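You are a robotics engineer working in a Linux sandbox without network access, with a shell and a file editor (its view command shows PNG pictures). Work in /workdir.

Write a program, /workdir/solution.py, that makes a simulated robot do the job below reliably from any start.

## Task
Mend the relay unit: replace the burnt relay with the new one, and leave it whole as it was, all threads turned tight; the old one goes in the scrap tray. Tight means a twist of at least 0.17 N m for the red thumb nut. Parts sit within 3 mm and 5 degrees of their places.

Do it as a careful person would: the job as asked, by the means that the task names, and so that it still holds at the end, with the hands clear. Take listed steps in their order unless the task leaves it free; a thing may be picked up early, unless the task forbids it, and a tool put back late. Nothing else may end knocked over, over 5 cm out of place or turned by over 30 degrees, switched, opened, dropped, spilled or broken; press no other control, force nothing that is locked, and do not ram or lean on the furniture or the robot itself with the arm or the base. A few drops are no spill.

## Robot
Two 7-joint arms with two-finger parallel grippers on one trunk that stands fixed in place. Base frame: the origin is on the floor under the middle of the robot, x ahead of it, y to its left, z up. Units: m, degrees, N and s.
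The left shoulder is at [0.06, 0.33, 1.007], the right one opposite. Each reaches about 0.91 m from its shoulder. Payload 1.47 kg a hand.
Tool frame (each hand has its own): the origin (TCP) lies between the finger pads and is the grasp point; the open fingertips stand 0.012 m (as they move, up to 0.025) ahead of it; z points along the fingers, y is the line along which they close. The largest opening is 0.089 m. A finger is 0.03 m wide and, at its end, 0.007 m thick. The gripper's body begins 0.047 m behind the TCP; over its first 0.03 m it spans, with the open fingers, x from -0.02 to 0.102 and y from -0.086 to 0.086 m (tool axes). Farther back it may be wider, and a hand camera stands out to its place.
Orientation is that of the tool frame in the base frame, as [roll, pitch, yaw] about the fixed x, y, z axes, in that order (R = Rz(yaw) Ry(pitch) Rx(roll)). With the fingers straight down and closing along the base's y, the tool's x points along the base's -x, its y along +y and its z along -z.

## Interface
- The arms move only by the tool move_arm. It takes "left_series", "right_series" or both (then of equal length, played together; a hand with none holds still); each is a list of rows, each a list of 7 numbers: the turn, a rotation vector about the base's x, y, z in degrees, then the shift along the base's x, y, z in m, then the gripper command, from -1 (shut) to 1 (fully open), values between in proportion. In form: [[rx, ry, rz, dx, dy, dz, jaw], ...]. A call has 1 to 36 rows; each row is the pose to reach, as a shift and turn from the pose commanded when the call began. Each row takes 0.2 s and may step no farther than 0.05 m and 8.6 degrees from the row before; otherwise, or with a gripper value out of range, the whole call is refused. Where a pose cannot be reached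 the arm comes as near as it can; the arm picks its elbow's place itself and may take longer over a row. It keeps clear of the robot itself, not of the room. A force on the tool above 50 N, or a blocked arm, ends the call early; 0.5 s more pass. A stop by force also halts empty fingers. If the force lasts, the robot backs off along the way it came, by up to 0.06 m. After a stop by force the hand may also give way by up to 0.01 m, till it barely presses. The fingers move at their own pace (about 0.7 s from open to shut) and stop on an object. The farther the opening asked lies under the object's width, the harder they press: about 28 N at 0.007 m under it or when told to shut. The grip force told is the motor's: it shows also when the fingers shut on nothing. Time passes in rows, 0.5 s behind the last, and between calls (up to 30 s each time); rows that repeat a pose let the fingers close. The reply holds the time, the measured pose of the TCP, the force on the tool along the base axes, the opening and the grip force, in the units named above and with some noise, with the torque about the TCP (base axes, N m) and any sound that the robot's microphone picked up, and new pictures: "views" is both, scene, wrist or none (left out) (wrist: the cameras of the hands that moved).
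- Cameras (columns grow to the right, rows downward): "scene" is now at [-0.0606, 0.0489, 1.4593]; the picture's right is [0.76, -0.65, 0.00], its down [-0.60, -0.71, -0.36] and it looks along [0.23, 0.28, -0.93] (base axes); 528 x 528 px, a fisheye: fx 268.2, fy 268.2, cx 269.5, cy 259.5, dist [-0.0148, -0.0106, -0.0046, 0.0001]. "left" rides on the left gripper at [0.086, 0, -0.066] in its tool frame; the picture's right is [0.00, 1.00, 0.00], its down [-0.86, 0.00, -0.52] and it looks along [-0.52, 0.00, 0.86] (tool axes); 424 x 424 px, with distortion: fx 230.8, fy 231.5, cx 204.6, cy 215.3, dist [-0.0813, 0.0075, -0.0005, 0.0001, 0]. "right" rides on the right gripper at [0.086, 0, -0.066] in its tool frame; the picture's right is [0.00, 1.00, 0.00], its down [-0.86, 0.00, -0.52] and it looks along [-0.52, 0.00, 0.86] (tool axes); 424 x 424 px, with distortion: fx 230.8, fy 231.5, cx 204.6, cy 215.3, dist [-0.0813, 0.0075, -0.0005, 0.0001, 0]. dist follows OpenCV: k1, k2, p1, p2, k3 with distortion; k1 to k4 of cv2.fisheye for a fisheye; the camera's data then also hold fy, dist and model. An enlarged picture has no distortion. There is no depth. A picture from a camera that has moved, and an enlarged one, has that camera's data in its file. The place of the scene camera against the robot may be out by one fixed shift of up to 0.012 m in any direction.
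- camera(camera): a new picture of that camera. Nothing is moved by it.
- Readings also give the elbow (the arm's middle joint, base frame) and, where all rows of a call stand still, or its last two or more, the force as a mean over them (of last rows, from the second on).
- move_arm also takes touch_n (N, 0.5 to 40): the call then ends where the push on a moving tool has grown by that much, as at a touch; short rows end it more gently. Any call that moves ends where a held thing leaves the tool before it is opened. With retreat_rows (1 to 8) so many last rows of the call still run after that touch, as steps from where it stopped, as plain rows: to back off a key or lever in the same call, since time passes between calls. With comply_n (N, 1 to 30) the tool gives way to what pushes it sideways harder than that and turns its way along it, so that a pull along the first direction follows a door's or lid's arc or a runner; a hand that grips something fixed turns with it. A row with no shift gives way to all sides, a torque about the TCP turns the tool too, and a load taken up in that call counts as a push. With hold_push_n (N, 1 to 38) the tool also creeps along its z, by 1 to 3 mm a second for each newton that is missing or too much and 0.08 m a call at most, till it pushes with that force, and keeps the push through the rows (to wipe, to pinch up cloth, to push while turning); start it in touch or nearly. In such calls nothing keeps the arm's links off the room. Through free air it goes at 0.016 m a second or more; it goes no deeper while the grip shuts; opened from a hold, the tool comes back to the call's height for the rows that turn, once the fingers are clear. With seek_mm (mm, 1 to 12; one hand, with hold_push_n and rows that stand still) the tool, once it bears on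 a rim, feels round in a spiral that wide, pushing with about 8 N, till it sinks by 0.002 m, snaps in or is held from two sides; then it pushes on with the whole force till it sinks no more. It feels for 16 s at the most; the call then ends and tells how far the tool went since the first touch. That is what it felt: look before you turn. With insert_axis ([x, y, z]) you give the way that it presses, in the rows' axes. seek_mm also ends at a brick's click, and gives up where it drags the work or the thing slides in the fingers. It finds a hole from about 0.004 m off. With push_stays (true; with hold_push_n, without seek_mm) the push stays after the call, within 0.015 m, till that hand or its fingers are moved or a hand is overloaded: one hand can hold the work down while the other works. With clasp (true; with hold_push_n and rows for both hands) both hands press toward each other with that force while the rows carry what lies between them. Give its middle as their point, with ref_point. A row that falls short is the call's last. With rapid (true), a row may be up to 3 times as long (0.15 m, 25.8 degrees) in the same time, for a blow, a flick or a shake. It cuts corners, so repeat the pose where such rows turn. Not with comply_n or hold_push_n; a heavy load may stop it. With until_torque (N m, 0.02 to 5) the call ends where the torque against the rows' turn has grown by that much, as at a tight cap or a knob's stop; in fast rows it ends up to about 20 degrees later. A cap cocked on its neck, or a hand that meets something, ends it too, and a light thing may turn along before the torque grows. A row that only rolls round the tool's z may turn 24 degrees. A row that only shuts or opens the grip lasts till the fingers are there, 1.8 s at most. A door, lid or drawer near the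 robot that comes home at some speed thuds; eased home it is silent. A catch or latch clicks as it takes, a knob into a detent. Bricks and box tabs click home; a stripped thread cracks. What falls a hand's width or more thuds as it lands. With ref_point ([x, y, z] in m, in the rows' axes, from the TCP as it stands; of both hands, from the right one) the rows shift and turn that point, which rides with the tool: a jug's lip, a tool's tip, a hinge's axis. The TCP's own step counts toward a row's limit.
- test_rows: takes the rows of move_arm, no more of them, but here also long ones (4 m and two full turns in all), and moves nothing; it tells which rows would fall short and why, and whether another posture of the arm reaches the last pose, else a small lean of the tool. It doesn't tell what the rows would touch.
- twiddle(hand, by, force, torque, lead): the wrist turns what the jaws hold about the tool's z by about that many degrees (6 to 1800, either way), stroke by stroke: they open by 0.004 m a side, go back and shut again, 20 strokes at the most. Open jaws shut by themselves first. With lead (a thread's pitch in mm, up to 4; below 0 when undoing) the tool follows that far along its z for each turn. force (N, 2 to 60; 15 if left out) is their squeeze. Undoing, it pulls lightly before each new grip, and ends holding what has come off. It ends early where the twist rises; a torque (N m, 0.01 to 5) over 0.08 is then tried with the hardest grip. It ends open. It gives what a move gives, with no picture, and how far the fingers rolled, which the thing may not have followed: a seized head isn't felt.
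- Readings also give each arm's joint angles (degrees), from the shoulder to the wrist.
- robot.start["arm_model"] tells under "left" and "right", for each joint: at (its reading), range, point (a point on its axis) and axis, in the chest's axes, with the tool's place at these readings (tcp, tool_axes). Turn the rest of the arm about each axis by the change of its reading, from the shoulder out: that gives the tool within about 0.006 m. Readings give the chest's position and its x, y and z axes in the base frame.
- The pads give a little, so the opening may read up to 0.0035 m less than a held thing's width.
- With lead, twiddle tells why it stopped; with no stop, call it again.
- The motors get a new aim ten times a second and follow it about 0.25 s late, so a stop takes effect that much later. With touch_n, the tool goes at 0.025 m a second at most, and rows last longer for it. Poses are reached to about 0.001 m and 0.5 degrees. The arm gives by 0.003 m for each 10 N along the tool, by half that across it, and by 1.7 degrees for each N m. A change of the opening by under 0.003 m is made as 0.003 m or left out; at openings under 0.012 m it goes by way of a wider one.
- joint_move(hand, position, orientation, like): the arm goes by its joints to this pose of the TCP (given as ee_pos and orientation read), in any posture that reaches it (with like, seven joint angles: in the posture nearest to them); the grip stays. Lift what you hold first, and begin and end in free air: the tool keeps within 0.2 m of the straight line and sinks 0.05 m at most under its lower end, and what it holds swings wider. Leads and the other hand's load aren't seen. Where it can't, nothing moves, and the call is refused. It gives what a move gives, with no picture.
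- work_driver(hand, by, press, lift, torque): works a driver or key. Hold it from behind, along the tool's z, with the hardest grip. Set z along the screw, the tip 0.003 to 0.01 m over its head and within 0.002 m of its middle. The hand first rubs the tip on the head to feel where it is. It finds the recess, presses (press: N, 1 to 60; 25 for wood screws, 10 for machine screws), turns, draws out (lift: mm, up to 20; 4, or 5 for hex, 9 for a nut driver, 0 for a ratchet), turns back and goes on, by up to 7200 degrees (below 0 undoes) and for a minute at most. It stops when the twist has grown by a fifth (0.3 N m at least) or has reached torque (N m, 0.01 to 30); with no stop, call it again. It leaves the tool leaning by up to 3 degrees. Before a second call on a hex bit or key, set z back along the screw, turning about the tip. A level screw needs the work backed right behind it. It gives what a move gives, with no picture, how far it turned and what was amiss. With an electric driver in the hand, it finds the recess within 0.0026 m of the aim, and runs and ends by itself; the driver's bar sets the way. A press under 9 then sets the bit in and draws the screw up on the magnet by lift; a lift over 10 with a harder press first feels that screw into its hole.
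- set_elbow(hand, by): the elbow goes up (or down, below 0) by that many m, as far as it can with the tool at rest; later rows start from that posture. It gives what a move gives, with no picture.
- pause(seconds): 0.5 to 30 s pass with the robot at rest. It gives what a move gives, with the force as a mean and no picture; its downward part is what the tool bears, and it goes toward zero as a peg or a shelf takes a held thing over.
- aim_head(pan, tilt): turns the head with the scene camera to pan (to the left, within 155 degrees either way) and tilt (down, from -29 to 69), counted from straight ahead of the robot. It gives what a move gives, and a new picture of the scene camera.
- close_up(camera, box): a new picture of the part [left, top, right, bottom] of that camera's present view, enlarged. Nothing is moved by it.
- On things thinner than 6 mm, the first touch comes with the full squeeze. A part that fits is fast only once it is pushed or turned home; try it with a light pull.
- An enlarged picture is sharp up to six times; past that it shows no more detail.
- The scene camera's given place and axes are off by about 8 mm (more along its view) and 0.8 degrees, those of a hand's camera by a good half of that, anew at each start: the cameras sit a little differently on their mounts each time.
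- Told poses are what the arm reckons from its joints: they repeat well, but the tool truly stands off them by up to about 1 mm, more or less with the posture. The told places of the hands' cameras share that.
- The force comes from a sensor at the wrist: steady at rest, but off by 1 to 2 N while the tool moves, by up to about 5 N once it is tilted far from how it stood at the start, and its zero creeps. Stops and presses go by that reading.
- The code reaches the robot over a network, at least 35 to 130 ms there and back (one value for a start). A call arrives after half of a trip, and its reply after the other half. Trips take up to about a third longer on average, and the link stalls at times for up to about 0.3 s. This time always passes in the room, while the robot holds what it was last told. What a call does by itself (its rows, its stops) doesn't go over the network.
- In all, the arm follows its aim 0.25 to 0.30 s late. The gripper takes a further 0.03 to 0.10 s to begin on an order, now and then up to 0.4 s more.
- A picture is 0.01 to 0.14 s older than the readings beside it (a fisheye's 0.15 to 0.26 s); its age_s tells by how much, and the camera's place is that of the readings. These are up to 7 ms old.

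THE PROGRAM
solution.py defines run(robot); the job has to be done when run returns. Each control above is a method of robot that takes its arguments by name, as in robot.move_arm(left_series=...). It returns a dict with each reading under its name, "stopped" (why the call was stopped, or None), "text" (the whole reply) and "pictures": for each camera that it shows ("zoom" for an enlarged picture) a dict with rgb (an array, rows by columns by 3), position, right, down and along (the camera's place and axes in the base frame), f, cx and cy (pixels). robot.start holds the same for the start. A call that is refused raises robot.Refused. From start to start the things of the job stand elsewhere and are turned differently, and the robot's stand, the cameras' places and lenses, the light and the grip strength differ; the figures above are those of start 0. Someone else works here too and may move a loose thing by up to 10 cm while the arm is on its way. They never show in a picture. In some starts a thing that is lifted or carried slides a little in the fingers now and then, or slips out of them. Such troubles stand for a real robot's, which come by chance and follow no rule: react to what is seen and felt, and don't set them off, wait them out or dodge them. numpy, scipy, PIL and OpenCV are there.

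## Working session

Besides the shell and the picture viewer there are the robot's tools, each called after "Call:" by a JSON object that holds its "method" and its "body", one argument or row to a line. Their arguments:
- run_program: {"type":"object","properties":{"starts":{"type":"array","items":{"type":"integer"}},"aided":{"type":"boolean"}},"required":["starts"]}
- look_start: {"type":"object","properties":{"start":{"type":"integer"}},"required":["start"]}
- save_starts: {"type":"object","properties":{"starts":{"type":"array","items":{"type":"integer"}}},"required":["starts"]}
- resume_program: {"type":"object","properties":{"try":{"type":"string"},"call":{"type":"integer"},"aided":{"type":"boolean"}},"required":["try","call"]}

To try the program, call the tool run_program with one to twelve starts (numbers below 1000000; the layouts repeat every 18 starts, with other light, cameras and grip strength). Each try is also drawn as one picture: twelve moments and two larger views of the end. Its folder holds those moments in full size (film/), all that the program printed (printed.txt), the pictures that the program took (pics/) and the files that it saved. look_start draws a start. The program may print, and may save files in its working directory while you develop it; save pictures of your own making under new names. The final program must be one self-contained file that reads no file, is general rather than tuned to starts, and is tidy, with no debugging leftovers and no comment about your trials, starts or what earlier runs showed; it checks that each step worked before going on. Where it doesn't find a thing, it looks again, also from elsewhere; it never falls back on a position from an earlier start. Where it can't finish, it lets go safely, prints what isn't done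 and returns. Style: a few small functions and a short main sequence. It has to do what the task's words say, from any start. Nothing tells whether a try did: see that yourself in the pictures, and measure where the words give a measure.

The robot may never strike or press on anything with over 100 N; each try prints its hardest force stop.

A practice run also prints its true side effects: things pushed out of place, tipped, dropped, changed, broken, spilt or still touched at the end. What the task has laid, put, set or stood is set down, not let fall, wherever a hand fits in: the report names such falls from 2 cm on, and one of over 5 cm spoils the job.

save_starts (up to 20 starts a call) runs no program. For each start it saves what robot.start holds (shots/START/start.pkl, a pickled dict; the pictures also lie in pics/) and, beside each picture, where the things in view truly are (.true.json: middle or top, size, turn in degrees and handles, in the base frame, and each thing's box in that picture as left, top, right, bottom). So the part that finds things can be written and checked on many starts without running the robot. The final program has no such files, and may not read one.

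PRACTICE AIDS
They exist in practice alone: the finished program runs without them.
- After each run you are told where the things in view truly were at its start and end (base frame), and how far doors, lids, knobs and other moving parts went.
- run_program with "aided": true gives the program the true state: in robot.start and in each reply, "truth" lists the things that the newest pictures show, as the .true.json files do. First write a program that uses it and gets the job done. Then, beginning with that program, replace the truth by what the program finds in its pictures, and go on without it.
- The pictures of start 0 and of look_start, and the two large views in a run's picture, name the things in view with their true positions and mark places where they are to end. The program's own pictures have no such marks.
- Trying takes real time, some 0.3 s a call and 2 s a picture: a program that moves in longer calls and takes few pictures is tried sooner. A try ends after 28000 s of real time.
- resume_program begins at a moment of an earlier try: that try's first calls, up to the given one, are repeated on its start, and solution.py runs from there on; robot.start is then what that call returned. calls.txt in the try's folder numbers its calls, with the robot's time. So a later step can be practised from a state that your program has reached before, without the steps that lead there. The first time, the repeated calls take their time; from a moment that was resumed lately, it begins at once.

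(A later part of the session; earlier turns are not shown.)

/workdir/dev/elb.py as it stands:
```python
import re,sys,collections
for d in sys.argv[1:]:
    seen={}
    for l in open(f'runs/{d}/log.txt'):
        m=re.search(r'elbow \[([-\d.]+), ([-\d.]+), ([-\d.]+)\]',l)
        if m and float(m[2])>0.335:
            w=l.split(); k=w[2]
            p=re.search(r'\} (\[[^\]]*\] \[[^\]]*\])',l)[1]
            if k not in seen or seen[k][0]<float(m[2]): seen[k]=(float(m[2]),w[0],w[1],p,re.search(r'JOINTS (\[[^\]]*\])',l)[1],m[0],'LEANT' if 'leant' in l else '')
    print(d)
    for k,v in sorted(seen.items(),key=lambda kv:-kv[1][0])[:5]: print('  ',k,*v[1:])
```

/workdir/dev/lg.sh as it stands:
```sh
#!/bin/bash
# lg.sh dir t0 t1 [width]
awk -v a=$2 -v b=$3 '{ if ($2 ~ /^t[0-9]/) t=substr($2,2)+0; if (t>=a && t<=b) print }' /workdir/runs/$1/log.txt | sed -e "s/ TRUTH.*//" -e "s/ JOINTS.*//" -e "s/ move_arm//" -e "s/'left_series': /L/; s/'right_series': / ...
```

Call:
{"method": "run_program", "body": {
  "starts": [18,19,20,22,24,25,28,30,31,32,34,35],
  "aided": true
}}

```text
start 18: the program ran to its end; ended at 1270 s after 351 calls; force stops 0; side effects: none; picture: runs/011_start18/film.png
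truly, at the start (base frame, m): clear relay cover middle [0.6, 0.15, 0.783], turned -90.0 degrees; relay middle [0.6, 0.192, 0.782], turned -90.0 degrees; relay middle [0.448, 0.162, 0.754], turned 144.0 degrees; relay middle [0.6, 0.108, 0.782], turned -90.0 degrees; red thumb nut middle [0.6, 0.217, 0.814], turned -90.0 degrees; red thumb nut middle [0.6, 0.083, 0.814], turned -90.0 degrees; burnt relay middle [0.6, 0.15, 0.782], turned -90.0 degrees; switcher scrap top [0.502, 0.334, 0.744], turned -55.0 degrees; scrap tray middle [0.502, 0.334, 0.751], turned -55.0 degrees
truly, at the end (base frame, m): clear relay cover middle [0.6, 0.15, 0.783], turned -90.0 degrees; relay middle [0.6, 0.192, 0.782], turned -90.0 degrees; relay middle [0.6, 0.15, 0.782], turned -90.0 degrees; relay middle [0.6, 0.108, 0.782], turned -90.0 degrees; red thumb nut middle [0.6, 0.217, 0.814], turned -68.0 degrees; red thumb nut middle [0.6, 0.083, 0.814], turned -79.0 degrees; burnt relay middle [0.503, 0.335, 0.762], turned -90.0 degrees; switcher scrap top [0.502, 0.334, 0.744], turned -55.0 degrees; scrap tray middle [0.502, 0.334, 0.751], turned -55.0 degrees; wing nut middle [0.702, -0.27, 0.784], turned -90.0 degrees; steel parts dish middle [0.72, -0.27, 0.781], turned -90.0 degrees; nut middle [0.738, -0.25, 0.778], turned -80.0 degrees; nut middle [0.74, -0.29, 0.778], turned -50.0 degrees; relay unit leaflet middle [0.871, 0.153, 0.873], turned -74.0 degrees
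truly, parts that move: top left desk drawer slides from 0 (shut) to 330 (open) mm: 0 at the start, 0 to 0 on the way, 0 at the end
t1264.0 The relay unit is mended.
t1270.5 calls 350 cpu 13 elbow y 0.386

start 19: the program ran to its end; ended at 1292 s after 350 calls; force stops 0; side effects: none; picture: runs/011_start19/film.png
truly, at the start (base frame, m): clear relay cover middle [0.6, 0.15, 0.783], turned -90.0 degrees; relay middle [0.6, 0.192, 0.782], turned -90.0 degrees; relay middle [0.634, -0.051, 0.754], turned -36.0 degrees; relay middle [0.6, 0.108, 0.782], turned -90.0 degrees; red thumb nut middle [0.6, 0.217, 0.814], turned -90.0 degrees; red thumb nut middle [0.6, 0.083, 0.814], turned -90.0 degrees; burnt relay middle [0.6, 0.15, 0.782], turned -90.0 degrees; switcher scrap top [0.65, 0.395, 0.744], turned -93.0 degrees; wing nut middle [0.702, -0.27, 0.784], turned -90.0 degrees; nut middle [0.738, -0.25, 0.778], turned -80.0 degrees; steel parts dish middle [0.72, -0.27, 0.781], turned -90.0 degrees
truly, at the end (base frame, m): clear relay cover middle [0.6, 0.15, 0.783], turned -90.0 degrees; relay middle [0.6, 0.192, 0.782], turned -90.0 degrees; relay middle [0.6, 0.15, 0.781], turned -90.0 degrees; relay middle [0.6, 0.108, 0.782], turned -90.0 degrees; red thumb nut middle [0.6, 0.217, 0.814], turned -44.0 degrees; red thumb nut middle [0.6, 0.083, 0.814], turned -64.0 degrees; burnt relay middle [0.652, 0.395, 0.762], turned -90.0 degrees; switcher scrap top [0.65, 0.395, 0.744], turned -93.0 degrees; scrap tray middle [0.65, 0.395, 0.751], turned -93.0 degrees; relay unit leaflet middle [0.86, 0.245, 0.873], turned -102.0 degrees; wing nut middle [0.702, -0.27, 0.784], turned -90.0 degrees; steel parts dish middle [0.72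, -0.27, 0.781], turned -90.0 degrees; nut middle [0.738, -0.25, 0.778], turned -80.0 degrees; nut middle [0.74, -0.29, 0.778], turned -50.0 degrees
truly, parts that move: top left desk drawer slides from 0 (shut) to 330 (open) mm: 0 at the start, 0 to 0 on the way, 0 at the end
t1285.7 The relay unit is mended.
t1291.8 calls 349 cpu 11 elbow y 0.42

start 20: the program ran to its end; ended at 1268 s after 352 calls; force stops 0; side effects: none; picture: runs/011_start20/film.png
truly, at the start (base frame, m): clear relay cover middle [0.6, 0.1, 0.783], turned -90.0 degrees; relay middle [0.6, 0.142, 0.782], turned -90.0 degrees; relay middle [0.425, -0.01, 0.754], turned 84.0 degrees; relay middle [0.6, 0.058, 0.782], turned -90.0 degrees; red thumb nut middle [0.6, 0.167, 0.814], turned -90.0 degrees; red thumb nut middle [0.6, 0.033, 0.814], turned -90.0 degrees; burnt relay middle [0.6, 0.1, 0.782], turned -90.0 degrees; switcher scrap top [0.527, 0.306, 0.744], turned -68.0 degrees; scrap tray middle [0.527, 0.306, 0.751], turned -68.0 degrees; wing nut middle [0.702, -0.32, 0.784], turned -90.0 degrees; steel parts dish middle [0.72, -0.32, 0.781], turned -90.0 degrees
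truly, at the end (base frame, m): clear relay cover middle [0.6, 0.1, 0.783], turned -90.0 degrees; relay middle [0.6, 0.142, 0.782], turned -90.0 degrees; relay middle [0.6, 0.1, 0.782], turned -90.0 degrees; relay middle [0.6, 0.058, 0.782], turned -90.0 degrees; red thumb nut middle [0.6, 0.167, 0.814], turned -53.0 degrees; red thumb nut middle [0.6, 0.033, 0.814], turned -69.0 degrees; burnt relay middle [0.529, 0.307, 0.762], turned -90.0 degrees; switcher scrap top [0.527, 0.306, 0.744], turned -68.0 degrees; scrap tray middle [0.527, 0.306, 0.751], turned -68.0 degrees; wing nut middle [0.702, -0.32, 0.784], turned -90.0 degrees; steel parts dish middle [0.72, -0.32, 0.781], turned -90.0 degrees; nut middle [0.738, -0.3, 0.778], turned -80.0 degrees
truly, parts that move: top left desk drawer slides from 0 (shut) to 330 (open) mm: 0 at the start, 0 to 0 on the way, 0 at the end
t1261.7 The relay unit is mended.
t1268.2 calls 351 cpu 13 elbow y 0.3519

start 22: the program ran to its end; ended at 1337 s after 380 calls; force stops 0; side effects: none; picture: runs/011_start22/film.png
truly, at the start (base frame, m): clear relay cover middle [0.65, 0.1, 0.783], turned -90.0 degrees; relay middle [0.65, 0.142, 0.782], turned -90.0 degrees; relay middle [0.719, -0.037, 0.754], turned 109.0 degrees; relay middle [0.65, 0.058, 0.782], turned -90.0 degrees; red thumb nut middle [0.65, 0.167, 0.814], turned -90.0 degrees; red thumb nut middle [0.65, 0.033, 0.814], turned -90.0 degrees; burnt relay middle [0.65, 0.1, 0.782], turned -90.0 degrees; switcher scrap top [0.677, 0.296, 0.744], turned -123.0 degrees; scrap tray middle [0.677, 0.296, 0.751], turned -123.0 degrees
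truly, at the end (base frame, m): clear relay cover middle [0.65, 0.1, 0.783], turned -90.0 degrees; relay middle [0.65, 0.142, 0.782], turned -90.0 degrees; relay middle [0.65, 0.1, 0.782], turned -90.0 degrees; relay middle [0.65, 0.058, 0.782], turned -90.0 degrees; red thumb nut middle [0.65, 0.167, 0.814], turned -43.0 degrees; red thumb nut middle [0.65, 0.033, 0.814], turned -80.0 degrees; burnt relay middle [0.678, 0.297, 0.762], turned -90.0 degrees; switcher scrap top [0.677, 0.296, 0.744], turned -123.0 degrees; scrap tray middle [0.677, 0.296, 0.751], turned -123.0 degrees
truly, parts that move: top left desk drawer slides from 0 (shut) to 330 (open) mm: 0 at the start, 0 to 0 on the way, 0 at the end
t71.1 the new relay is no longer where it was; looking again
t1330.2 The relay unit is mended.
t1336.8 calls 379 cpu 14 elbow y 0.3489

start 24: the program ran to its end; ended at 1307 s after 360 calls; force stops 0; side effects: none; picture: runs/011_start24/film.png
truly, at the start (base frame, m): clear relay cover middle [0.6, 0.1, 0.783], turned -90.0 degrees; relay middle [0.6, 0.142, 0.782], turned -90.0 degrees; relay middle [0.518, 0.058, 0.754], turned 141.0 degrees; relay middle [0.6, 0.058, 0.782], turned -90.0 degrees; red thumb nut middle [0.6, 0.167, 0.814], turned -90.0 degrees; red thumb nut middle [0.6, 0.033, 0.814], turned -90.0 degrees; burnt relay middle [0.6, 0.1, 0.782], turned -90.0 degrees; switcher scrap top [0.621, 0.341, 0.744], turned -111.0 degrees; scrap tray middle [0.621, 0.341, 0.751], turned -111.0 degrees; wing nut middle [0.702, -0.32, 0.784], turned -90.0 degrees
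truly, at the end (base frame, m): clear relay cover middle [0.6, 0.1, 0.783], turned -90.0 degrees; relay middle [0.6, 0.142, 0.782], turned -90.0 degrees; relay middle [0.6, 0.1, 0.782], turned -91.0 degrees; relay middle [0.6, 0.058, 0.782], turned -90.0 degrees; red thumb nut middle [0.6, 0.167, 0.814], turned -40.0 degrees; red thumb nut middle [0.6, 0.033, 0.814], turned -82.0 degrees; burnt relay middle [0.624, 0.34, 0.762], turned -90.0 degrees; switcher scrap top [0.621, 0.341, 0.744], turned -111.0 degrees; scrap tray middle [0.621, 0.341, 0.751], turned -111.0 degrees; wing nut middle [0.702, -0.32, 0.784], turned -90.0 degrees; steel parts dish middle [0.72, -0.32, 0.781], turned -90.0 degrees; nut middle [0.738, -0.3, 0.778], turned -80.0 degrees
t1301.3 The relay unit is mended.
t1307.2 calls 359 cpu 11 elbow y 0.3621

start 25: the program ran to its end; ended at 1313 s after 380 calls; force stops 0; side effects: none; picture: runs/011_start25/film.png
truly, at the start (base frame, m): clear relay cover middle [0.7, 0.1, 0.783], turned -90.0 degrees; relay middle [0.7, 0.142, 0.782], turned -90.0 degrees; relay middle [0.606, 0.004, 0.754], turned 118.0 degrees; relay middle [0.7, 0.058, 0.782], turned -90.0 degrees; red thumb nut middle [0.7, 0.167, 0.814], turned -90.0 degrees; red thumb nut middle [0.7, 0.033, 0.814], turned -90.0 degrees; burnt relay middle [0.7, 0.1, 0.782], turned -90.0 degrees; switcher scrap top [0.637, 0.284, 0.744], turned 76.0 degrees; scrap tray middle [0.637, 0.284, 0.751], turned 76.0 degrees
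truly, at the end (base frame, m): clear relay cover middle [0.7, 0.099, 0.783], turned -90.0 degrees; relay middle [0.7, 0.142, 0.782], turned -90.0 degrees; relay middle [0.7, 0.1, 0.782], turned -90.0 degrees; relay middle [0.7, 0.058, 0.782], turned -90.0 degrees; red thumb nut middle [0.7, 0.167, 0.814], turned -63.0 degrees; red thumb nut middle [0.7, 0.033, 0.814], turned -90.0 degrees; burnt relay middle [0.639, 0.284, 0.762], turned -90.0 degrees; switcher scrap top [0.637, 0.284, 0.744], turned 76.0 degrees; scrap tray middle [0.637, 0.284, 0.751], turned 76.0 degrees
truly, parts that move: top left desk drawer slides from 0 (shut) to 330 (open) mm: 0 at the start, 0 to 0 on the way, 0 at the end
t719.6 the new relay is no longer where it was; looking again
t1306.6 The relay unit is mended.
t1313.2 calls 379 cpu 18 elbow y 0.3661

start 28: the program ran to its end; ended at 767 s after 233 calls; force stops 0; side effects: switcher relay2 is still touched; picture: runs/011_start28/film.png
truly, at the start (base frame, m): clear relay cover middle [0.55, 0.1, 0.783], turned -90.0 degrees; relay middle [0.55, 0.142, 0.782], turned -90.0 degrees; relay middle [0.467, -0.082, 0.754], turned 146.0 degrees; relay middle [0.55, 0.058, 0.782], turned -90.0 degrees; red thumb nut middle [0.55, 0.167, 0.814], turned -90.0 degrees; red thumb nut middle [0.55, 0.033, 0.814], turned -90.0 degrees; burnt relay middle [0.55, 0.1, 0.782], turned -90.0 degrees; switcher scrap top [0.519, 0.304, 0.744], turned -1.0 degrees; scrap tray middle [0.519, 0.304, 0.751], turned -1.0 degrees; wing nut middle [0.652, -0.32, 0.784], turned -90.0 degrees; nut middle [0.688, -0.3, 0.778], turned -80.0 degrees; steel parts dish middle [0.67, -0.32, 0.781], turned -90.0 degrees; relay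 unit leaflet middle [0.747, 0.115, 0.873], turned -107.0 degrees
truly, at the end (base frame, m): clear relay cover middle [0.421, 0.169, 0.764], turned -90.0 degrees; relay middle [0.55, 0.142, 0.782], turned -90.0 degrees; relay middle [0.55, 0.1, 1.146], turned -90.0 degrees; relay middle [0.55, 0.058, 0.782], turned -90.0 degrees; red thumb nut middle [0.48, 0.219, 0.747], turned -42.0 degrees; red thumb nut middle [0.491, -0.022, 0.747], turned -63.0 degrees; burnt relay middle [0.521, 0.304, 0.762], turned -90.0 degrees; switcher scrap top [0.519, 0.304, 0.744], turned -1.0 degrees; wing nut middle [0.652, -0.32, 0.784], turned -90.0 degrees; relay unit leaflet middle [0.747, 0.115, 0.873], turned -107.0 degrees; steel parts dish middle [0.67, -0.32, 0.781], turned -90.0 degrees; nut middle [0.688, -0.3, 0.778], turned -80.0 degrees; nut middle [0.69, -0.34, 0.778], turned -50.0 degrees
truly, parts that move: top left desk drawer slides from 0 (shut) to 330 (open) mm: 0 at the start, 0 to 0 on the way, 0 at the end
t732.6 the new relay does not hold; looking again
t734.0 there is no free place on the bench; looking again
t735.5 there is no free place on the bench; looking again
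t737.0 there is no free place on the bench; looking again
t738.5 there is no free place on the bench; looking again
t740.0 there is no free place on the bench; looking again
t741.4 there is no free place on the bench; looking again
t742.9 there is no free place on the bench; looking again
t744.4 there is no free place on the bench; looking again
t745.9 there is no free place on the bench; looking again
t747.4 there is no free place on the bench; looking again
t748.9 there is no free place on the bench; looking again
t748.9 Not done: plug the new relay in; put the cover on; tighten the left nut; tighten the right nut; see that the burnt relay is still in the tray
t750.4 there is no free place on the bench; looking again
t751.8 there is no free place on the bench; looking again
t753.3 there is no free place on the bench; looking again
t754.8 there is no free place on the bench; looking again
t756.3 there is no free place on the bench; looking again
t757.8 there is no free place on the bench; looking again
t759.3 there is no free place on the bench; looking again
t760.7 there is no free place on the bench; looking again
t762.2 there is no free place on the bench; looking again
t763.7 there is no free place on the bench; looking again
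t765.2 there is no free place on the bench; looking again
t766.6 there is no free place on the bench; looking again
t766.6 calls 232 cpu 10 elbow y 0.328

start 30: the program ran to its end; ended at 746 s after 233 calls; force stops 0; side effects: switcher relay2 is still touched; picture: runs/011_start30/film.png
truly, at the start (base frame, m): clear relay cover middle [0.65, 0.1, 0.783], turned -90.0 degrees; relay middle [0.65, 0.142, 0.782], turned -90.0 degrees; relay middle [0.563, 0.118, 0.754], turned 119.0 degrees; relay middle [0.65, 0.058, 0.782], turned -90.0 degrees; red thumb nut middle [0.65, 0.167, 0.814], turned -90.0 degrees; red thumb nut middle [0.65, 0.033, 0.814], turned -90.0 degrees; burnt relay middle [0.65, 0.1, 0.782], turned -90.0 degrees; switcher scrap top [0.662, 0.283, 0.744], turned 13.0 degrees; scrap tray middle [0.662, 0.283, 0.751], turned 13.0 degrees
truly, at the end (base frame, m): clear relay cover middle [0.51, 0.17, 0.764], turned -90.0 degrees; relay middle [0.65, 0.142, 0.782], turned -90.0 degrees; relay middle [0.644, 0.103, 1.08], turned -90.0 degrees; relay middle [0.65, 0.058, 0.782], turned -90.0 degrees; red thumb nut middle [0.571, 0.219, 0.747], turned -54.0 degrees; red thumb nut middle [0.581, -0.031, 0.747], turned -73.0 degrees; burnt relay middle [0.664, 0.285, 0.762], turned -90.0 degrees; switcher scrap top [0.662, 0.283, 0.744], turned 13.0 degrees; relay unit leaflet middle [0.892, 0.142, 0.873], turned -93.0 degrees; scrap tray middle [0.662, 0.283, 0.751], turned 13.0 degrees
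truly, parts that move: top left desk drawer slides from 0 (shut) to 330 (open) mm: 0 at the start, 0 to 0 on the way, 0 at the end
t715.7 the new relay does not hold; looking again
t717.0 there is no free place on the bench; looking again
t718.5 there is no free place on the bench; looking again
t719.9 there is no free place on the bench; looking again
t721.3 there is no free place on the bench; looking again
t722.7 there is no free place on the bench; looking again
t724.1 there is no free place on the bench; looking again
t725.5 there is no free place on the bench; looking again
t727.0 there is no free place on the bench; looking again
t728.4 there is no free place on the bench; looking again
t729.8 there is no free place on the bench; looking again
t731.2 there is no free place on the bench; looking again
t731.2 Not done: plug the new relay in; put the cover on; tighten the left nut; tighten the right nut; see that the burnt relay is still in the tray
t732.6 there is no free place on the bench; looking again
t734.1 there is no free place on the bench; looking again
t735.5 there is no free place on the bench; looking again
t736.9 there is no free place on the bench; looking again
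t738.3 there is no free place on the bench; looking again
t739.8 there is no free place on the bench; looking again
t741.4 there is no free place on the bench; looking again
t742.2 there is no free place on the bench; looking again
t743.2 there is no free place on the bench; looking again
t744.2 there is no free place on the bench; looking again
t745.2 there is no free place on the bench; looking again
t746.3 there is no free place on the bench; looking again
t746.3 calls 232 cpu 9 elbow y 0.3252

start 31: the program ran to its end; ended at 1256 s after 350 calls; force stops 0; side effects: none; picture: runs/011_start31/film.png
truly, at the start (base frame, m): clear relay cover middle [0.6, 0.1, 0.783], turned -90.0 degrees; relay middle [0.6, 0.142, 0.782], turned -90.0 degrees; relay middle [0.493, 0.087, 0.754], turned -148.0 degrees; relay middle [0.6, 0.058, 0.782], turned -90.0 degrees; red thumb nut middle [0.6, 0.167, 0.814], turned -90.0 degrees; red thumb nut middle [0.6, 0.033, 0.814], turned -90.0 degrees; burnt relay middle [0.6, 0.1, 0.782], turned -90.0 degrees; switcher scrap top [0.604, 0.275, 0.744], turned -4.0 degrees; scrap tray middle [0.604, 0.275, 0.751], turned -4.0 degrees; relay unit leaflet middle [0.851, 0.21, 0.873], turned -80.0 degrees
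truly, at the end (base frame, m): clear relay cover middle [0.6, 0.1, 0.783], turned -90.0 degrees; relay middle [0.6, 0.142, 0.782], turned -90.0 degrees; relay middle [0.6, 0.1, 0.782], turned -90.0 degrees; relay middle [0.6, 0.058, 0.782], turned -90.0 degrees; red thumb nut middle [0.6, 0.167, 0.814], turned -55.0 degrees; red thumb nut middle [0.6, 0.033, 0.814], turned -63.0 degrees; burnt relay middle [0.606, 0.277, 0.762], turned -90.0 degrees; switcher scrap top [0.604, 0.275, 0.744], turned -4.0 degrees; scrap tray middle [0.604, 0.275, 0.751], turned -4.0 degrees; relay unit leaflet middle [0.851, 0.21, 0.873], turned -80.0 degrees; wing nut middle [0.702, -0.32, 0.784], turned -90.0 degrees; steel parts dish middle [0.72, -0.32, 0.781], turned -90.0 degrees; nut middle [0.738, -0.3, 0.778], turned -80.0 degrees
truly, parts that move: top left desk drawer slides from 0 (shut) to 330 (open) mm: 0 at the start, 0 to 0 on the way, 0 at the end
t1249.6 The relay unit is mended.
t1256.1 calls 349 cpu 14 elbow y 0.3569

start 32: the program ran to its end; ended at 1268 s after 353 calls; force stops 0; side effects: none; picture: runs/011_start32/film.png
truly, at the start (base frame, m): clear relay cover middle [0.6, 0.15, 0.783], turned -90.0 degrees; relay middle [0.6, 0.192, 0.782], turned -90.0 degrees; relay middle [0.409, 0.161, 0.754], turned -67.0 degrees; relay middle [0.6, 0.108, 0.782], turned -90.0 degrees; red thumb nut middle [0.6, 0.217, 0.814], turned -90.0 degrees; red thumb nut middle [0.6, 0.083, 0.814], turned -90.0 degrees; burnt relay middle [0.6, 0.15, 0.782], turned -90.0 degrees; switcher scrap top [0.509, 0.352, 0.744], turned -91.0 degrees; scrap tray middle [0.509, 0.352, 0.751], turned -91.0 degrees; wing nut middle [0.702, -0.27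, 0.784], turned -90.0 degrees; nut middle [0.738, -0.25, 0.778], turned -80.0 degrees; steel parts dish middle [0.72, -0.27, 0.781], turned -90.0 degrees; nut middle [0.74, -0.29, 0.778], turned -50.0 degrees
truly, at the end (base frame, m): clear relay cover middle [0.6, 0.15, 0.783], turned -90.0 degrees; relay middle [0.6, 0.192, 0.782], turned -90.0 degrees; relay middle [0.6, 0.15, 0.781], turned -90.0 degrees; relay middle [0.6, 0.108, 0.782], turned -90.0 degrees; red thumb nut middle [0.6, 0.217, 0.814], turned -54.0 degrees; red thumb nut middle [0.6, 0.083, 0.814], turned -53.0 degrees; burnt relay middle [0.51, 0.353, 0.762], turned -90.0 degrees; switcher scrap top [0.509, 0.352, 0.744], turned -91.0 degrees; scrap tray middle [0.509, 0.352, 0.751], turned -91.0 degrees; wing nut middle [0.702, -0.27, 0.784], turned -90.0 degrees; steel parts dish middle [0.72, -0.27, 0.781], turned -90.0 degrees; nut middle [0.738, -0.25, 0.778], turned -80.0 degrees; nut middle [0.74, -0.29, 0.778], turned -50.0 degrees
truly, parts that move: top left desk drawer slides from 0 (shut) to 330 (open) mm: 0 at the start, 0 to 0 on the way, 0 at the end
t798.5 the cover does not go over the studs; looking again
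t1262.8 The relay unit is mended.
t1268.2 calls 352 cpu 13 elbow y 0.3861

start 34: the program ran to its end; ended at 1434 s after 434 calls; force stops 0; side effects: none; picture: runs/011_start34/film.png
truly, at the start (base frame, m): clear relay cover middle [0.6, 0.2, 0.783], turned -90.0 degrees; relay middle [0.6, 0.242, 0.782], turned -90.0 degrees; relay middle [0.539, 0.021, 0.754], turned -104.0 degrees; relay middle [0.6, 0.158, 0.782], turned -90.0 degrees; red thumb nut middle [0.6, 0.267, 0.814], turned -90.0 degrees; red thumb nut middle [0.6, 0.133, 0.814], turned -90.0 degrees; burnt relay middle [0.6, 0.2, 0.782], turned -90.0 degrees; switcher scrap top [0.62, 0.425, 0.744], turned -83.0 degrees; scrap tray middle [0.62, 0.425, 0.751], turned -83.0 degrees
truly, at the end (base frame, m): clear relay cover middle [0.6, 0.199, 0.783], turned -90.0 degrees; relay middle [0.6, 0.242, 0.782], turned -90.0 degrees; relay middle [0.6, 0.2, 0.781], turned -90.0 degrees; relay middle [0.6, 0.158, 0.782], turned -90.0 degrees; red thumb nut middle [0.6, 0.267, 0.814], turned -31.0 degrees; red thumb nut middle [0.6, 0.133, 0.814], turned -48.0 degrees; burnt relay middle [0.621, 0.426, 0.762], turned -90.0 degrees; switcher scrap top [0.62, 0.425, 0.744], turned -83.0 degrees; scrap tray middle [0.62, 0.425, 0.751], turned -83.0 degrees; relay unit leaflet middle [0.804, 0.288, 0.873], turned -91.0 degrees; wing nut middle [0.702, -0.22, 0.784], turned -90.0 degrees; steel parts dish middle [0.72, -0.22, 0.781], turned -90.0 degrees; nut middle [0.74, -0.24, 0.778], turned -50.0 degrees
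truly, parts that move: top left desk drawer slides from 0 (shut) to 330 (open) mm: 0 at the start, 0 to 0 on the way, 0 at the end
t146.0 the fingers missed the new relay; looking again
t1406.2 the burnt relay is no longer where it was; looking again
t1427.1 The relay unit is mended.
t1434.0 calls 433 cpu 19 elbow y 0.3751

start 35: the program ran to its end; ended at 1320 s after 393 calls; force stops 0; side effects: none; picture: runs/011_start35/film.png
truly, at the start (base frame, m): clear relay cover middle [0.55, 0.1, 0.783], turned -90.0 degrees; relay middle [0.55, 0.142, 0.782], turned -90.0 degrees; relay middle [0.55, -0.132, 0.754], turned -173.0 degrees; relay middle [0.55, 0.058, 0.782], turned -90.0 degrees; red thumb nut middle [0.55, 0.167, 0.814], turned -90.0 degrees; red thumb nut middle [0.55, 0.033, 0.814], turned -90.0 degrees; burnt relay middle [0.55, 0.1, 0.782], turned -90.0 degrees; switcher scrap top [0.552, 0.326, 0.744], turned -114.0 degrees; wing nut middle [0.652, -0.32, 0.784], turned -90.0 degrees; nut middle [0.688, -0.3, 0.778], turned -80.0 degrees; steel parts dish middle [0.67, -0.32, 0.781], turned -90.0 degrees; nut middle [0.69, -0.34, 0.778], turned -50.0 degrees; scrap tray middle [0.552, 0.326, 0.751], turned -114.0 degrees
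truly, at the end (base frame, m): clear relay cover middle [0.55, 0.1, 0.783], turned -90.0 degrees; relay middle [0.55, 0.142, 0.782], turned -90.0 degrees; relay middle [0.55, 0.1, 0.782], turned -90.0 degrees; relay middle [0.55, 0.058, 0.782], turned -90.0 degrees; red thumb nut middle [0.55, 0.167, 0.814], turned -81.0 degrees; red thumb nut middle [0.55, 0.033, 0.814], turned -80.0 degrees; burnt relay middle [0.555, 0.326, 0.762], turned -90.0 degrees; switcher scrap top [0.553, 0.326, 0.744], turned -114.0 degrees; scrap tray middle [0.553, 0.326, 0.751], turned -114.0 degrees; wing nut middle [0.652, -0.32, 0.784], turned -90.0 degrees; relay unit leaflet middle [0.83, 0.217, 0.873], turned -102.0 degrees; steel parts dish middle [0.67, -0.32, 0.781], turned -90.0 degrees; nut middle [0.688, -0.3, 0.778], turned -80.0 degrees; nut middle [0.69, -0.34, 0.778], turned -50.0 degrees
truly, parts that move: top left desk drawer slides from 0 (shut) to 330 (open) mm: 0 at the start, 0 to 0 on the way, 0 at the end
t695.6 the fingers met something over the burnt relay; looking again
t1019.8 the left arm was stopped: stopped in row 2 (left hand): the arm was blocked (forearm on something outside); the commanded pose is now the measured one; looking again
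t1021.6 the left arm was stopped: stopped in row 2 (left hand): the arm was blocked (forearm on something outside); the commanded pose is now the measured one; looking again
t1023.6 the left arm was stopped: stopped in row 2 (left hand): the arm was blocked (forearm on something outside); the commanded pose is now the measured one; looking again
t1313.3 The relay unit is mended.
t1320.0 calls 392 cpu 18 elbow y 0.3871
```

```bash
cd /workdir; dev/lg.sh 011_start28 700 735 200 | tail -14;  dev/lg.sh 011_start30 690 718 200 | tail -8; for s in 18 19 20 22 24 25 31 32 34 35; do dev/lg.sh 011_start$s 0 2000 330 | grep -E "feel<plug|seat<plug.*(2.5|seek)" | sed -e 's/<plug_in_new_relay//; s/gap [0-9.]* //; s/the left tool went since the first touch//' | cut -d' ' -f3- | tr '\n' '|' | sed -e 's/stopped in row//g; s/touch_n: //g; s/feel<seat//; s/feel//g; s/|| //g'; echo; done; python3 dev/elb.py 011_start19 011_start35 011_start18 011_start25 011_start24
```

```text
201 t713.4 feel<take<pick<bring {L7,touch_n: 4} [0.4011,0.0477,0.7821] [76,0,0] gap 0.0461 F[-0.1,0.2,0.5]
202 t714.6 jaws<grip<take<pick {L1} [0.401,0.0478,0.782] [76,0,0] gap 0.028 F[0.0,0.0,0.6]
203 t715.8 feel<take<pick<bring {L3,touch_n: 30} [0.4008,0.0482,0.7898] [76,0,0] gap 0.028 F[0.0,0.0,-0.1]
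204 t719.9 travel<bring<plug_in_new_relay {L16} [0.5506,0.0995,0.8515] [90,0,0] gap 0.028 F[-0.3,0.0,0.1]
205 t720.7 bring<plug_in_new_relay {L1} [0.5506,0.0994,0.8514] [90,0,0] gap 0.028 F[-0.2,0.0,0.0]
      # bring new relay -> 0.8050
206 t722.9 feel<seat<plug_in_new_relay {L8,touch_n: 3} [0.5508,0.099,0.8207] [90,0,0] gap 0.028 F[-0.2,0.1,0.2]
207 t725.2 feel<seat<plug_in_new_relay {L25,touch_n: 2.5} [0.5508,0.0988,0.8155] [90,0,0] gap 0.028 F[-0.4,0.1,0.4] || stopped in row 8 touch
      # seat  -> True
208 t728.6 feel<plug_in_new_relay {L26,touch_n: 25} [0.5502,0.0993,0.8147] [90,0,0] gap 0.028 F[-1.5,1.3,0.7] || stopped in row 14 touch
209 t732.6 feel<plug_in_new_relay {L17,touch_n: 8} [0.5506,0.0989,0.8251] [90,0,0] gap 0.028 F[-0.1,0.2,0.0]
      # PRINT the new relay does not hold; looking again
210 t734.0 feel<let_go {L4,touch_n: 8} [0.55,0.0992,0.8397] [90,0,0] gap 0.028 F[-0.1,0.2,-0.1]
      # PRINT there is no free place on the bench; looking again
206 t705.8 feel<seat<plug_in_new_relay {L8,touch_n: 3} [0.6508,0.0994,0.8214] [90,0,0] gap 0.028 F[-0.6,-0.4,-0.1]
207 t707.9 feel<seat<plug_in_new_relay {L25,touch_n: 2.5} [0.6505,0.099,0.815] [90,0,0] gap 0.028 F[-0.6,-0.2,0.4] || stopped in row 8 touch
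      # seat  -> True
208 t711.7 feel<plug_in_new_relay {L25,touch_n: 25} [0.65,0.0988,0.8143] [90,0,0] gap 0.028 F[-2.1,-0.6,0.3] || stopped in row 16 touch
209 t715.7 feel<plug_in_new_relay {L17,touch_n: 8} [0.6508,0.0993,0.8242] [90,0,0] gap 0.028 F[-0.8,-0.5,0.0]
      # PRINT the new relay does not hold; looking again
210 t717.0 feel<let_go {L4,touch_n: 8} [0.6506,0.0994,0.8397] [90,0,0] gap 0.028 F[-0.5,-0.5,0.0]
      # PRINT there is no free place on the bench; looking again
 {L25,2.5} [0.6001,0.1501,0.8132] [90,0,0] F[1.4,-0.1,-1.0]  12 touch| {L23,25} [0.6002,0.15,0.8054] [90,0,0] F[1.5,-0.2,-0.6] heard: snap |  23 touch| {L17,8} [0.6002,0.1501,0.8055] [90,0,0] F[0.3,-0.1,0.0]  9 touch| {L16,20} [0.6003,0.15,0.8054] [90,0,0] F[0.5,-0.6,0.2]  14 touch|
 {L8,3} [0.6003,0.1489,0.8215] [90,0,0] F[-0.1,-0.1,-0.3]|<seat {L25,2.5} [0.6002,0.1497,0.8149] [90,0,0] F[0.0,-0.1,-0.5]  9 touch| {L25,25} [0.6008,0.1495,0.8054] [90,0,0] F[-0.3,-0.2,0.6] heard: snap |  24 touch| {L17,8} [0.6008,0.1495,0.8054] [90,0,0] F[-0.8,0.0,-0.3]  8 touch| {L16,20} [0.6008,0.1495,0.8054] [90,0,0] F[-0.3,-0.2,0.0]  12 touch|
 {L8,3} [0.6019,0.0991,0.8225] [90,0,0] F[-0.2,0.0,-0.5]|<seat {L25,2.5} [0.6012,0.0991,0.8159] [90,0,0] F[0.1,-0.6,0.4]  10 touch| {L24,25} [0.6014,0.0989,0.8074] [90,0,0] F[-0.8,0.2,0.9] heard: snap |  23 touch| {L17,8} [0.6014,0.0989,0.8074] [90,0,0] F[-0.9,0.1,-0.4]  9 touch| {L16,20} [0.6014,0.0989,0.8074] [90,0,0] F[-0.5,0.0,0.3]  12 touch|
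 {L25,2.5} [0.6495,0.0996,0.814] [90,0,0] F[-1.5,-0.3,-0.1]  9 touch| {L25,25} [0.6497,0.0997,0.8045] [90,0,0] F[-1.4,0.1,1.0] heard: snap |  25 touch| {L17,8} [0.6497,0.0997,0.8045] [90,0,0] F[-2.7,0.0,-1.3]  9 touch| {L16,20} [0.6497,0.0997,0.8045] [90,0,0] F[-2.2,0.1,0.2]  14 touch|
 {L25,2.5} [0.6007,0.0993,0.8151] [90,0,0] F[-0.3,0.1,0.0]  7 touch|seat {L5,hold_push_n: 8,seek_mm: 4} [0.5997,0.0998,0.8078] [89,-1,0] F[1.9,4.1,6.7] : [-0.0011,0.0005,-0.0072]| {L19,25} [0.5998,0.1,0.8044] [89,0,0] F[-0.6,0.6,0.3] heard: snap |  19 touch| {L17,8} [0.5999,0.1001,0.8044] [89,0,0] F[-2.9,0.4,-2.0]  9 touch| {L15,20} [0.5999,0.1001,0.8044] [89,0,0] F[-1.9,0.4,-0.7]  12 touch|
 {L25,2.5} [0.7,0.0985,0.8169] [90,0,0] F[0.4,-0.9,-0.3]  7 touch|seat {L5,hold_push_n: 8,seek_mm: 4} [0.6987,0.0984,0.8122] [90,0,-2] F[0.1,-0.9,0.4] : [-0.0016,0.0,-0.0027] |  5: it sank and bears again,or is held from two sides| {L23,25} [0.6988,0.0982,0.8082] [90,0,-2] F[0.2,-0.6,-0.3] heard: snap |  23 touch| {L17,8} [0.6987,0.0982,0.8082] [90,0,-2] F[-0.1,-0.5,-1.3]  11 touch| {L19,20} [0.6988,0.0982,0.8082] [90,0,-2] F[1.2,-0.8,-0.3]  16 touch|
 {L25,2.5} [0.5998,0.1001,0.8143] [90,0,0] F[1.0,-1.2,-0.2]  9 touch| {L25,25} [0.6,0.1001,0.8051] [90,0,0] F[1.5,-0.7,0.3] heard: snap |  25 touch| {L17,8} [0.5999,0.1001,0.8051] [90,0,0] F[0.8,-0.4,-0.8]  9 touch| {L16,20} [0.6,0.1001,0.8051] [90,0,0] F[1.5,-0.5,0.3]  12 touch|
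 {L25,2.5} [0.6,0.1503,0.8147] [90,0,0] F[1.4,-0.7,-0.3]  9 touch| {L26,25} [0.5999,0.1501,0.8064] [90,0,0] F[1.1,0.2,0.5] heard: snap |  25 touch| {L17,8} [0.5998,0.1502,0.8065] [90,0,0] F[0.7,0.1,0.2]  7 touch| {L18,20} [0.5999,0.1501,0.8064] [90,0,0] F[1.4,0.0,0.1]  13 touch|
 {L25,2.5} [0.5998,0.2007,0.8135] [90,0,0] F[0.7,0.2,0.7]  11 touch| {L24,25} [0.6002,0.2006,0.8054] [90,0,0] F[-0.3,0.4,1.1] heard: snap |  23 touch| {L17,8} [0.6002,0.2007,0.8054] [90,0,0] F[-0.4,0.4,0.2]  8 touch| {L16,20} [0.6002,0.2007,0.8054] [90,0,0] F[0.0,0.7,1.3]  13 touch|
 {L25,2.5} [0.5509,0.0984,0.815] [90,0,0] F[-0.1,0.3,0.1]  8 touch|seat {L5,hold_push_n: 8,seek_mm: 4} [0.5499,0.0993,0.8096] [90,0,0] F[1.1,0.0,-0.2] : [-0.0011,0.0007,-0.0053] |  5: it sank and bears again,or is held from two sides| {L21,25} [0.5501,0.0991,0.8041] [90,0,0] F[-0.6,0.4,1.2] heard: snap |  20 touch| {L17,8} [0.55,0.0992,0.8041] [90,0,0] F[-0.7,0.4,-0.3]  9 touch| {L15,20} [0.55,0.0992,0.804] [90,0,0] F[-0.4,0.3,0.6]  12 touch|
011_start19
   twiddle<put_nut_on 284 t1005.1 [0.6005, 0.2172, 0.8374] [-25, 0, 0] [-26, 32, 43, 106, -27, 52, -175] elbow [0.2429, 0.3801, 1.237] 
   travel<inspect<scrap_old_relay 184 t695.1 [0.6519, 0.4171, 0.8851] [90, 0, 0] [-6, 29, -3, 92, 2, 60, -99] elbow [0.246, 0.352, 1.238] 
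   feel<put<scrap_old_relay 172 t675.4 [0.6525, 0.3946, 0.7868] [90, 0, 0] [-4, 37, -2, 96, 2, 47, -97] elbow [0.2762, 0.348, 1.2112] 
   jaws<release<put<scrap_old_relay 173 t676.5 [0.6524, 0.3947, 0.7868] [90, 0, 0] [-4, 37, -2, 96, 2, 47, -97] elbow [0.2762, 0.348, 1.2112] 
   travel<put<scrap_old_relay 169 t671.5 [0.6522, 0.3945, 0.8115] [90, 0, 0] [-4, 34, -3, 96, 2, 50, -97] elbow [0.267, 0.347, 1.22] 
011_start35
   release<let_go 319 t1023.6 [0.5451, 0.1461, 0.8877] [-38, -1, 1] [-37, 28, 65, 112, -31, 58, -175] elbow [0.2151, 0.3871, 1.2549] LEANT
   jaws<release<let_go 318 t1022.4 [0.5491, 0.1564, 0.8586] [-36, 0, 0] [-33, 29, 58, 114, -31, 54, -175] elbow [0.223, 0.3833, 1.2499] 
   twiddle<put_nut_on 313 t1017.7 [0.55, 0.1645, 0.8405] [-36, 0, 0] [-32, 30, 55, 115, -32, 51, -176] elbow [0.2281, 0.3829, 1.247] LEANT
   jaws<release<put_nut_on 314 t1018.5 [0.55, 0.1646, 0.8403] [-36, 0, 0] [-32, 30, 55, 115, -32, 51, -176] elbow [0.2281, 0.3829, 1.247] LEANT
   release<put_nut_on 315 t1019.8 [0.5491, 0.158, 0.8429] [-36, 0, 0] [-31, 30, 56, 114, -32, 52, -175] elbow [0.228, 0.3811, 1.2472] LEANT
011_start18
   twiddle<put_nut_on 285 t989.0 [0.5993, 0.2173, 0.8376] [-25, 0, -1] [-28, 32, 45, 106, -28, 53, -175] elbow [0.2441, 0.386, 1.2341] 
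   jaws<release<put_nut_on 287 t1015.1 [0.5999, 0.2165, 0.8373] [29, 0, 0] [-18, 28, 34, 107, -19, 51, -126] elbow [0.238, 0.359, 1.244] 
   release<put_nut_on 288 t1016.1 [0.5997, 0.2168, 0.8728] [29, 0, 0] [-20, 25, 35, 105, -17, 55, -128] elbow [0.224, 0.356, 1.254] 
   travel<nut_rise<put_nut_on 289 t1018.9 [0.5993, 0.217, 0.8643] [75, 0, 0] [-12, 24, 27, 106, -13, 53, -84] elbow [0.223, 0.341, 1.2561] 
011_start25
011_start24
   twiddle<put_nut_on 293 t1010.9 [0.5997, 0.1669, 0.8361] [-25, 0, 0] [-17, 32, 39, 104, -25, 53, -172] elbow [0.253, 0.3531, 1.2331] 
```

```bash
cd /workdir; dev/lg.sh 011_start32 785 812 260;  echo; dev/lg.sh 011_start34 1370 1410 200 | grep -v swing; echo; dev/lg.sh 011_start35 680 720 200 | grep -v swing; grep -E "^[0-9]+ t(9[0-9][0-9]|10[0-2][0-9])\." runs/011_start35/log.txt | tail -12 | sed -e "s/move_arm//; s/ gap.*F\[[^]]*\]//; s/; the commanded.*JOINTS/ J/" | cut -c1-330
```

```text
240 t798.5 seat<put_cover_on {L5,hold_push_n: 8,seek_mm: 4} [0.6001,0.1556,0.8134] [89,6,0] gap 0.0524 F[0.0,-4.2,11.9] || the left tool went since the first touch: [-0.0004,0.0003,-0.0012]
      # seat  -> False
      # PRINT the cover does not go over the studs; looking again
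241 t799.8 feel<let_go {L4,touch_n: 8} [0.6001,0.1557,0.8135] [89,6,0] gap 0.0524 F[1.4,-0.9,-0.1] || stopped in row 3 touch
242 t800.7 jaws<release<let_go {L1} [0.6,0.1557,0.8134] [89,6,0] gap 0.0643 F[0.6,-0.4,-0.7]
243 t801.7 release<let_go {L2} [0.5996,0.1557,0.8486] [89,6,0] gap 0.0643 F[0.1,-0.3,-0.5]
244 t803.3 travel<feel_top<put_cover_on {L5} [0.5995,0.1496,0.8748] [90,0,0] gap 0.0 F[0.4,0.0,-0.2]
245 t805.7 feel<feel_top<put_cover_on {L9,touch_n: 2.5} [0.5991,0.1496,0.8471] [90,0,0] gap 0.0 F[0.3,-0.5,-0.6]
246 t810.3 feel<feel_top<put_cover_on {L32,touch_n: 2} [0.5993,0.1498,0.831] [90,0,0] gap 0.0 F[0.4,-0.5,-0.2] || stopped in row 20 touch
247 t811.1 feel_top<put_cover_on {L1} [0.5986,0.1498,0.8509] [90,0,0] gap 0.0 F[0.9,-0.3,-0.4]
      # feel_top  -> 0.0668

393 t1371.3 travel<rise<survey<find {L7} [0.5494,0.2014,0.9002] [90,0,0] gap 0.0 F[-0.1,0.6,0.9]
395 t1374.0 look<survey<find<scrap_old_relay
398 t1381.2 travel<inspect<find<scrap_old_relay {L11} [0.6195,0.4243,0.8851] [90,0,0] gap 0.07 F[0.1,0.5,1.0]
399 t1381.2 look<inspect<find<scrap_old_relay
400 t1383.2 travel<inspect<find<scrap_old_relay {L6} [0.6198,0.3543,0.8856] [90,0,0] gap 0.07 F[-0.2,0.8,0.8]
401 t1383.2 look<inspect<find<scrap_old_relay
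      # best_pose tray -> (P([0.6212,0.4265,0.751],yaw 97,tip 0),0.5338)
402 t1385.7 travel<inspect<scrap_old_relay {L8} [0.621,0.4605,0.8853] [90,0,0] gap 0.07 F[0.0,0.4,1.0]
403 t1385.7 look<inspect<scrap_old_relay
404 t1387.7 travel<inspect<scrap_old_relay {L6} [0.6208,0.3903,0.8847] [90,0,0] gap 0.07 F[0.1,0.5,1.0]
405 t1387.7 look<inspect<scrap_old_relay
      # best_pose burnt relay -> (P([0.6239,0.4334,0.758],yaw -180,tip 90),0.3692)
      # best_pose burnt relay -> (P([0.6227,0.4256,0.7696],yaw 180,tip 88),0.4687)
406 t1392.5 travel<rise<survey<find {L10} [0.5495,0.2008,0.9002] [90,0,0] gap 0.0 F[0.2,0.9,0.7]
408 t1395.2 look<survey<find<scrap_old_relay
411 t1401.3 travel<inspect<find<scrap_old_relay {L6} [0.6048,0.2361,0.8846] [90,0,0] gap 0.07 F[0.1,0.6,1.3]
412 t1401.3 look<inspect<find<scrap_old_relay
413 t1403.3 travel<inspect<find<scrap_old_relay {L6} [0.6048,0.1655,0.8849] [90,0,0] gap 0.07 F[0.2,0.7,1.1]
414 t1403.3 look<inspect<find<scrap_old_relay
      # best_pose burnt relay -> (P([0.6029,0.2243,0.7525],yaw 180,tip 180),0.5456)
      # plan_grasp burnt relay -> G(left,[0.0,0.0,23.1],[90.0,0.0,0.0],0.046)
415 t1406.2 travel<pick<scrap_old_relay {L6} [0.6035,0.2244,0.843] [90,0,0] gap 0.046 F[0.3,0.6,1.2]
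416 t1406.2 look<pick<scrap_old_relay
      # fit burnt relay -> (P([0.6005,0.2315,0.7525],yaw 180,tip 180),0.1348)
      # PRINT the burnt relay is no longer where it was; looking again
417 t1407.2 jaws<release<let_go {L1} [0.6032,0.2242,0.8426] [90,0,0] gap 0.046 F[0.1,0.6,1.2]
418 t1408.4 release<let_go {L2} [0.6035,0.2242,0.8776] [89,0,0] gap 0.046 F[0.2,0.7,1.0]

193 t685.6 travel<inspect<find<scrap_old_relay {L7} [0.5574,0.1545,0.8842] [90,0,0] gap 0.0704 F[0.0,0.3,-0.5]
194 t685.6 look<inspect<find<scrap_old_relay
195 t687.5 travel<inspect<find<scrap_old_relay {L6} [0.5572,0.0842,0.8844] [90,0,0] gap 0.0704 F[0.2,0.3,-0.2]
196 t687.5 look<inspect<find<scrap_old_relay
      # best_pose burnt relay -> (P([0.5562,0.083,0.7536],yaw 90,tip 90),0.4386)
      # plan_grasp burnt relay -> G(left,[0.0,0.0,23.1],[90.0,0.0,0.0],0.046)
197 t690.5 travel<pick<scrap_old_relay {L6} [0.556,0.0825,0.8351] [90,0,0] gap 0.0464 F[-0.1,0.4,-0.1]
198 t690.5 look<pick<scrap_old_relay
      # fit burnt relay -> (P([0.5548,0.0822,0.7536],yaw 90,tip 90),0.1585)
199 t692.3 travel<take<pick<scrap_old_relay {L5} [0.556,0.0825,0.8351] [90,0,0] gap 0.0464 F[-0.1,0.4,-0.2]
200 t695.6 feel<take<pick<scrap_old_relay {L15,touch_n: 4} [0.5565,0.0829,0.79] [90,0,0] gap 0.0464 F[-0.2,0.4,0.5] || stopped in row 14 touch
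      # PRINT the fingers met something over the burnt relay; looking again
201 t696.4 jaws<release<let_go {L1} [0.5565,0.0829,0.79] [90,0,0] gap 0.0464 F[0.0,0.5,0.4]
202 t697.4 release<let_go {L2} [0.5564,0.083,0.8242] [90,0,0] gap 0.046 F[0.1,0.6,-0.4]
203 t699.4 travel<rise<survey<find {L7} [0.5006,0.0985,0.899] [90,0,0] gap 0.0 F[-0.2,-0.1,-0.2]
205 t702.0 look<survey<find<scrap_old_relay
208 t709.0 travel<inspect<find<scrap_old_relay {L11} [0.5535,0.322,0.885] [90,0,0] gap 0.07 F[0.1,0.5,-0.4]
209 t709.0 look<inspect<find<scrap_old_relay
210 t710.8 travel<inspect<find<scrap_old_relay {L6} [0.5533,0.2522,0.8848] [90,0,0] gap 0.07 F[0.2,0.2,-0.2]
211 t710.8 look<inspect<find<scrap_old_relay
      # best_pose tray -> (P([0.5554,0.3248,0.7506],yaw 66,tip 0),0.5216)
212 t713.3 travel<inspect<scrap_old_relay {L8} [0.5553,0.3581,0.8849] [90,0,0] gap 0.07 F[0.1,0.0,-0.4]
213 t713.3 look<inspect<scrap_old_relay
214 t715.2 travel<inspect<scrap_old_relay {L6} [0.5552,0.2883,0.8845] [90,0,0] gap 0.07 F[0.2,0.4,-0.2]
215 t715.2 look<inspect<scrap_old_relay
      # best_pose burnt relay -> (P([0.5597,0.3317,0.7576],yaw -180,tip 90),0.3275)
      # best_pose burnt relay -> (P([0.5553,0.3191,0.7411],yaw 92,tip 104),0.4809)
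312 t957.0 twiddle<put_nut_on twiddle {'force': 30, 'by': 1800, 'lead': 0.8, 'torque': 0.25} [0.5496, 0.166, 0.8391] [-35, 0, 1] || fingers rolled: 1010.0 | strokes: 7 JOINTS [-31, 29, 54, 115, -31, 51, -175] elbow [0.2259, 0.3802, 1.249]
313 t1017.7 twiddle<put_nut_on twiddle {'force': 30, 'by': 1800, 'lead': 0.8, 'torque': 0.25} [0.55, 0.1645, 0.8405] [-36, 0, 0] || the left forearm leant on something, up to 39 N | stopped: the arm was blocked J [-32, 30, 55, 115, -32, 51, -176] elbow [0.2281, 0.3829, 1.247]
314 t1018.5 jaws<release<put_nut_on  {'left_series': 1} [0.55, 0.1646, 0.8403] [-36, 0, 0] || the left forearm leant on something, up to 34 N JOINTS [-32, 30, 55, 115, -32, 51, -176] elbow [0.2281, 0.3829, 1.247]
315 t1019.8 release<put_nut_on  {'left_series': 2} [0.5491, 0.158, 0.8429] [-36, 0, 0] || the left forearm leant on something, up to 44 N | stopped in row 2 (left hand): the arm was blocked (forearm on something outside) J [-31, 30, 56, 114, -32, 52, -175] elbow [0.228, 0.3811, 1.2472]
316 t1020.6 jaws<release<let_go  {'left_series': 1} [0.5493, 0.158, 0.8431] [-36, 0, 0] JOINTS [-31, 30, 56, 114, -32, 52, -175] elbow [0.228, 0.3811, 1.2472]
317 t1021.6 release<let_go  {'left_series': 2} [0.5491, 0.1564, 0.8587] [-36, 0, 0] || the left forearm leant on something, up to 13 N | stopped in row 2 (left hand): the arm was blocked (forearm on something outside) J [-33, 29, 58, 114, -31, 54, -175] elbow [0.223, 0.3833, 1.2499]
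318 t1022.4 jaws<release<let_go  {'left_series': 1} [0.5491, 0.1564, 0.8586] [-36, 0, 0] JOINTS [-33, 29, 58, 114, -31, 54, -175] elbow [0.223, 0.3833, 1.2499]
319 t1023.6 release<let_go  {'left_series': 2} [0.5451, 0.1461, 0.8877] [-38, -1, 1] || the left forearm leant on something, up to 59 N | stopped in row 2 (left hand): the arm was blocked (forearm on something outside) J [-37, 28, 65, 112, -31, 58, -175] elbow [0.2151, 0.3871, 1.2549]
320 t1029.0 travel<rise<survey<put_nut_on  {'left_series': 22} [0.501, 0.0995, 0.8991] [90, 0, 0] || the left forearm leant on something, up to 34 N JOINTS [-16, 13, 46, 117, -12, 54, -54] elbow [0.1701, 0.3219, 1.2831]
```

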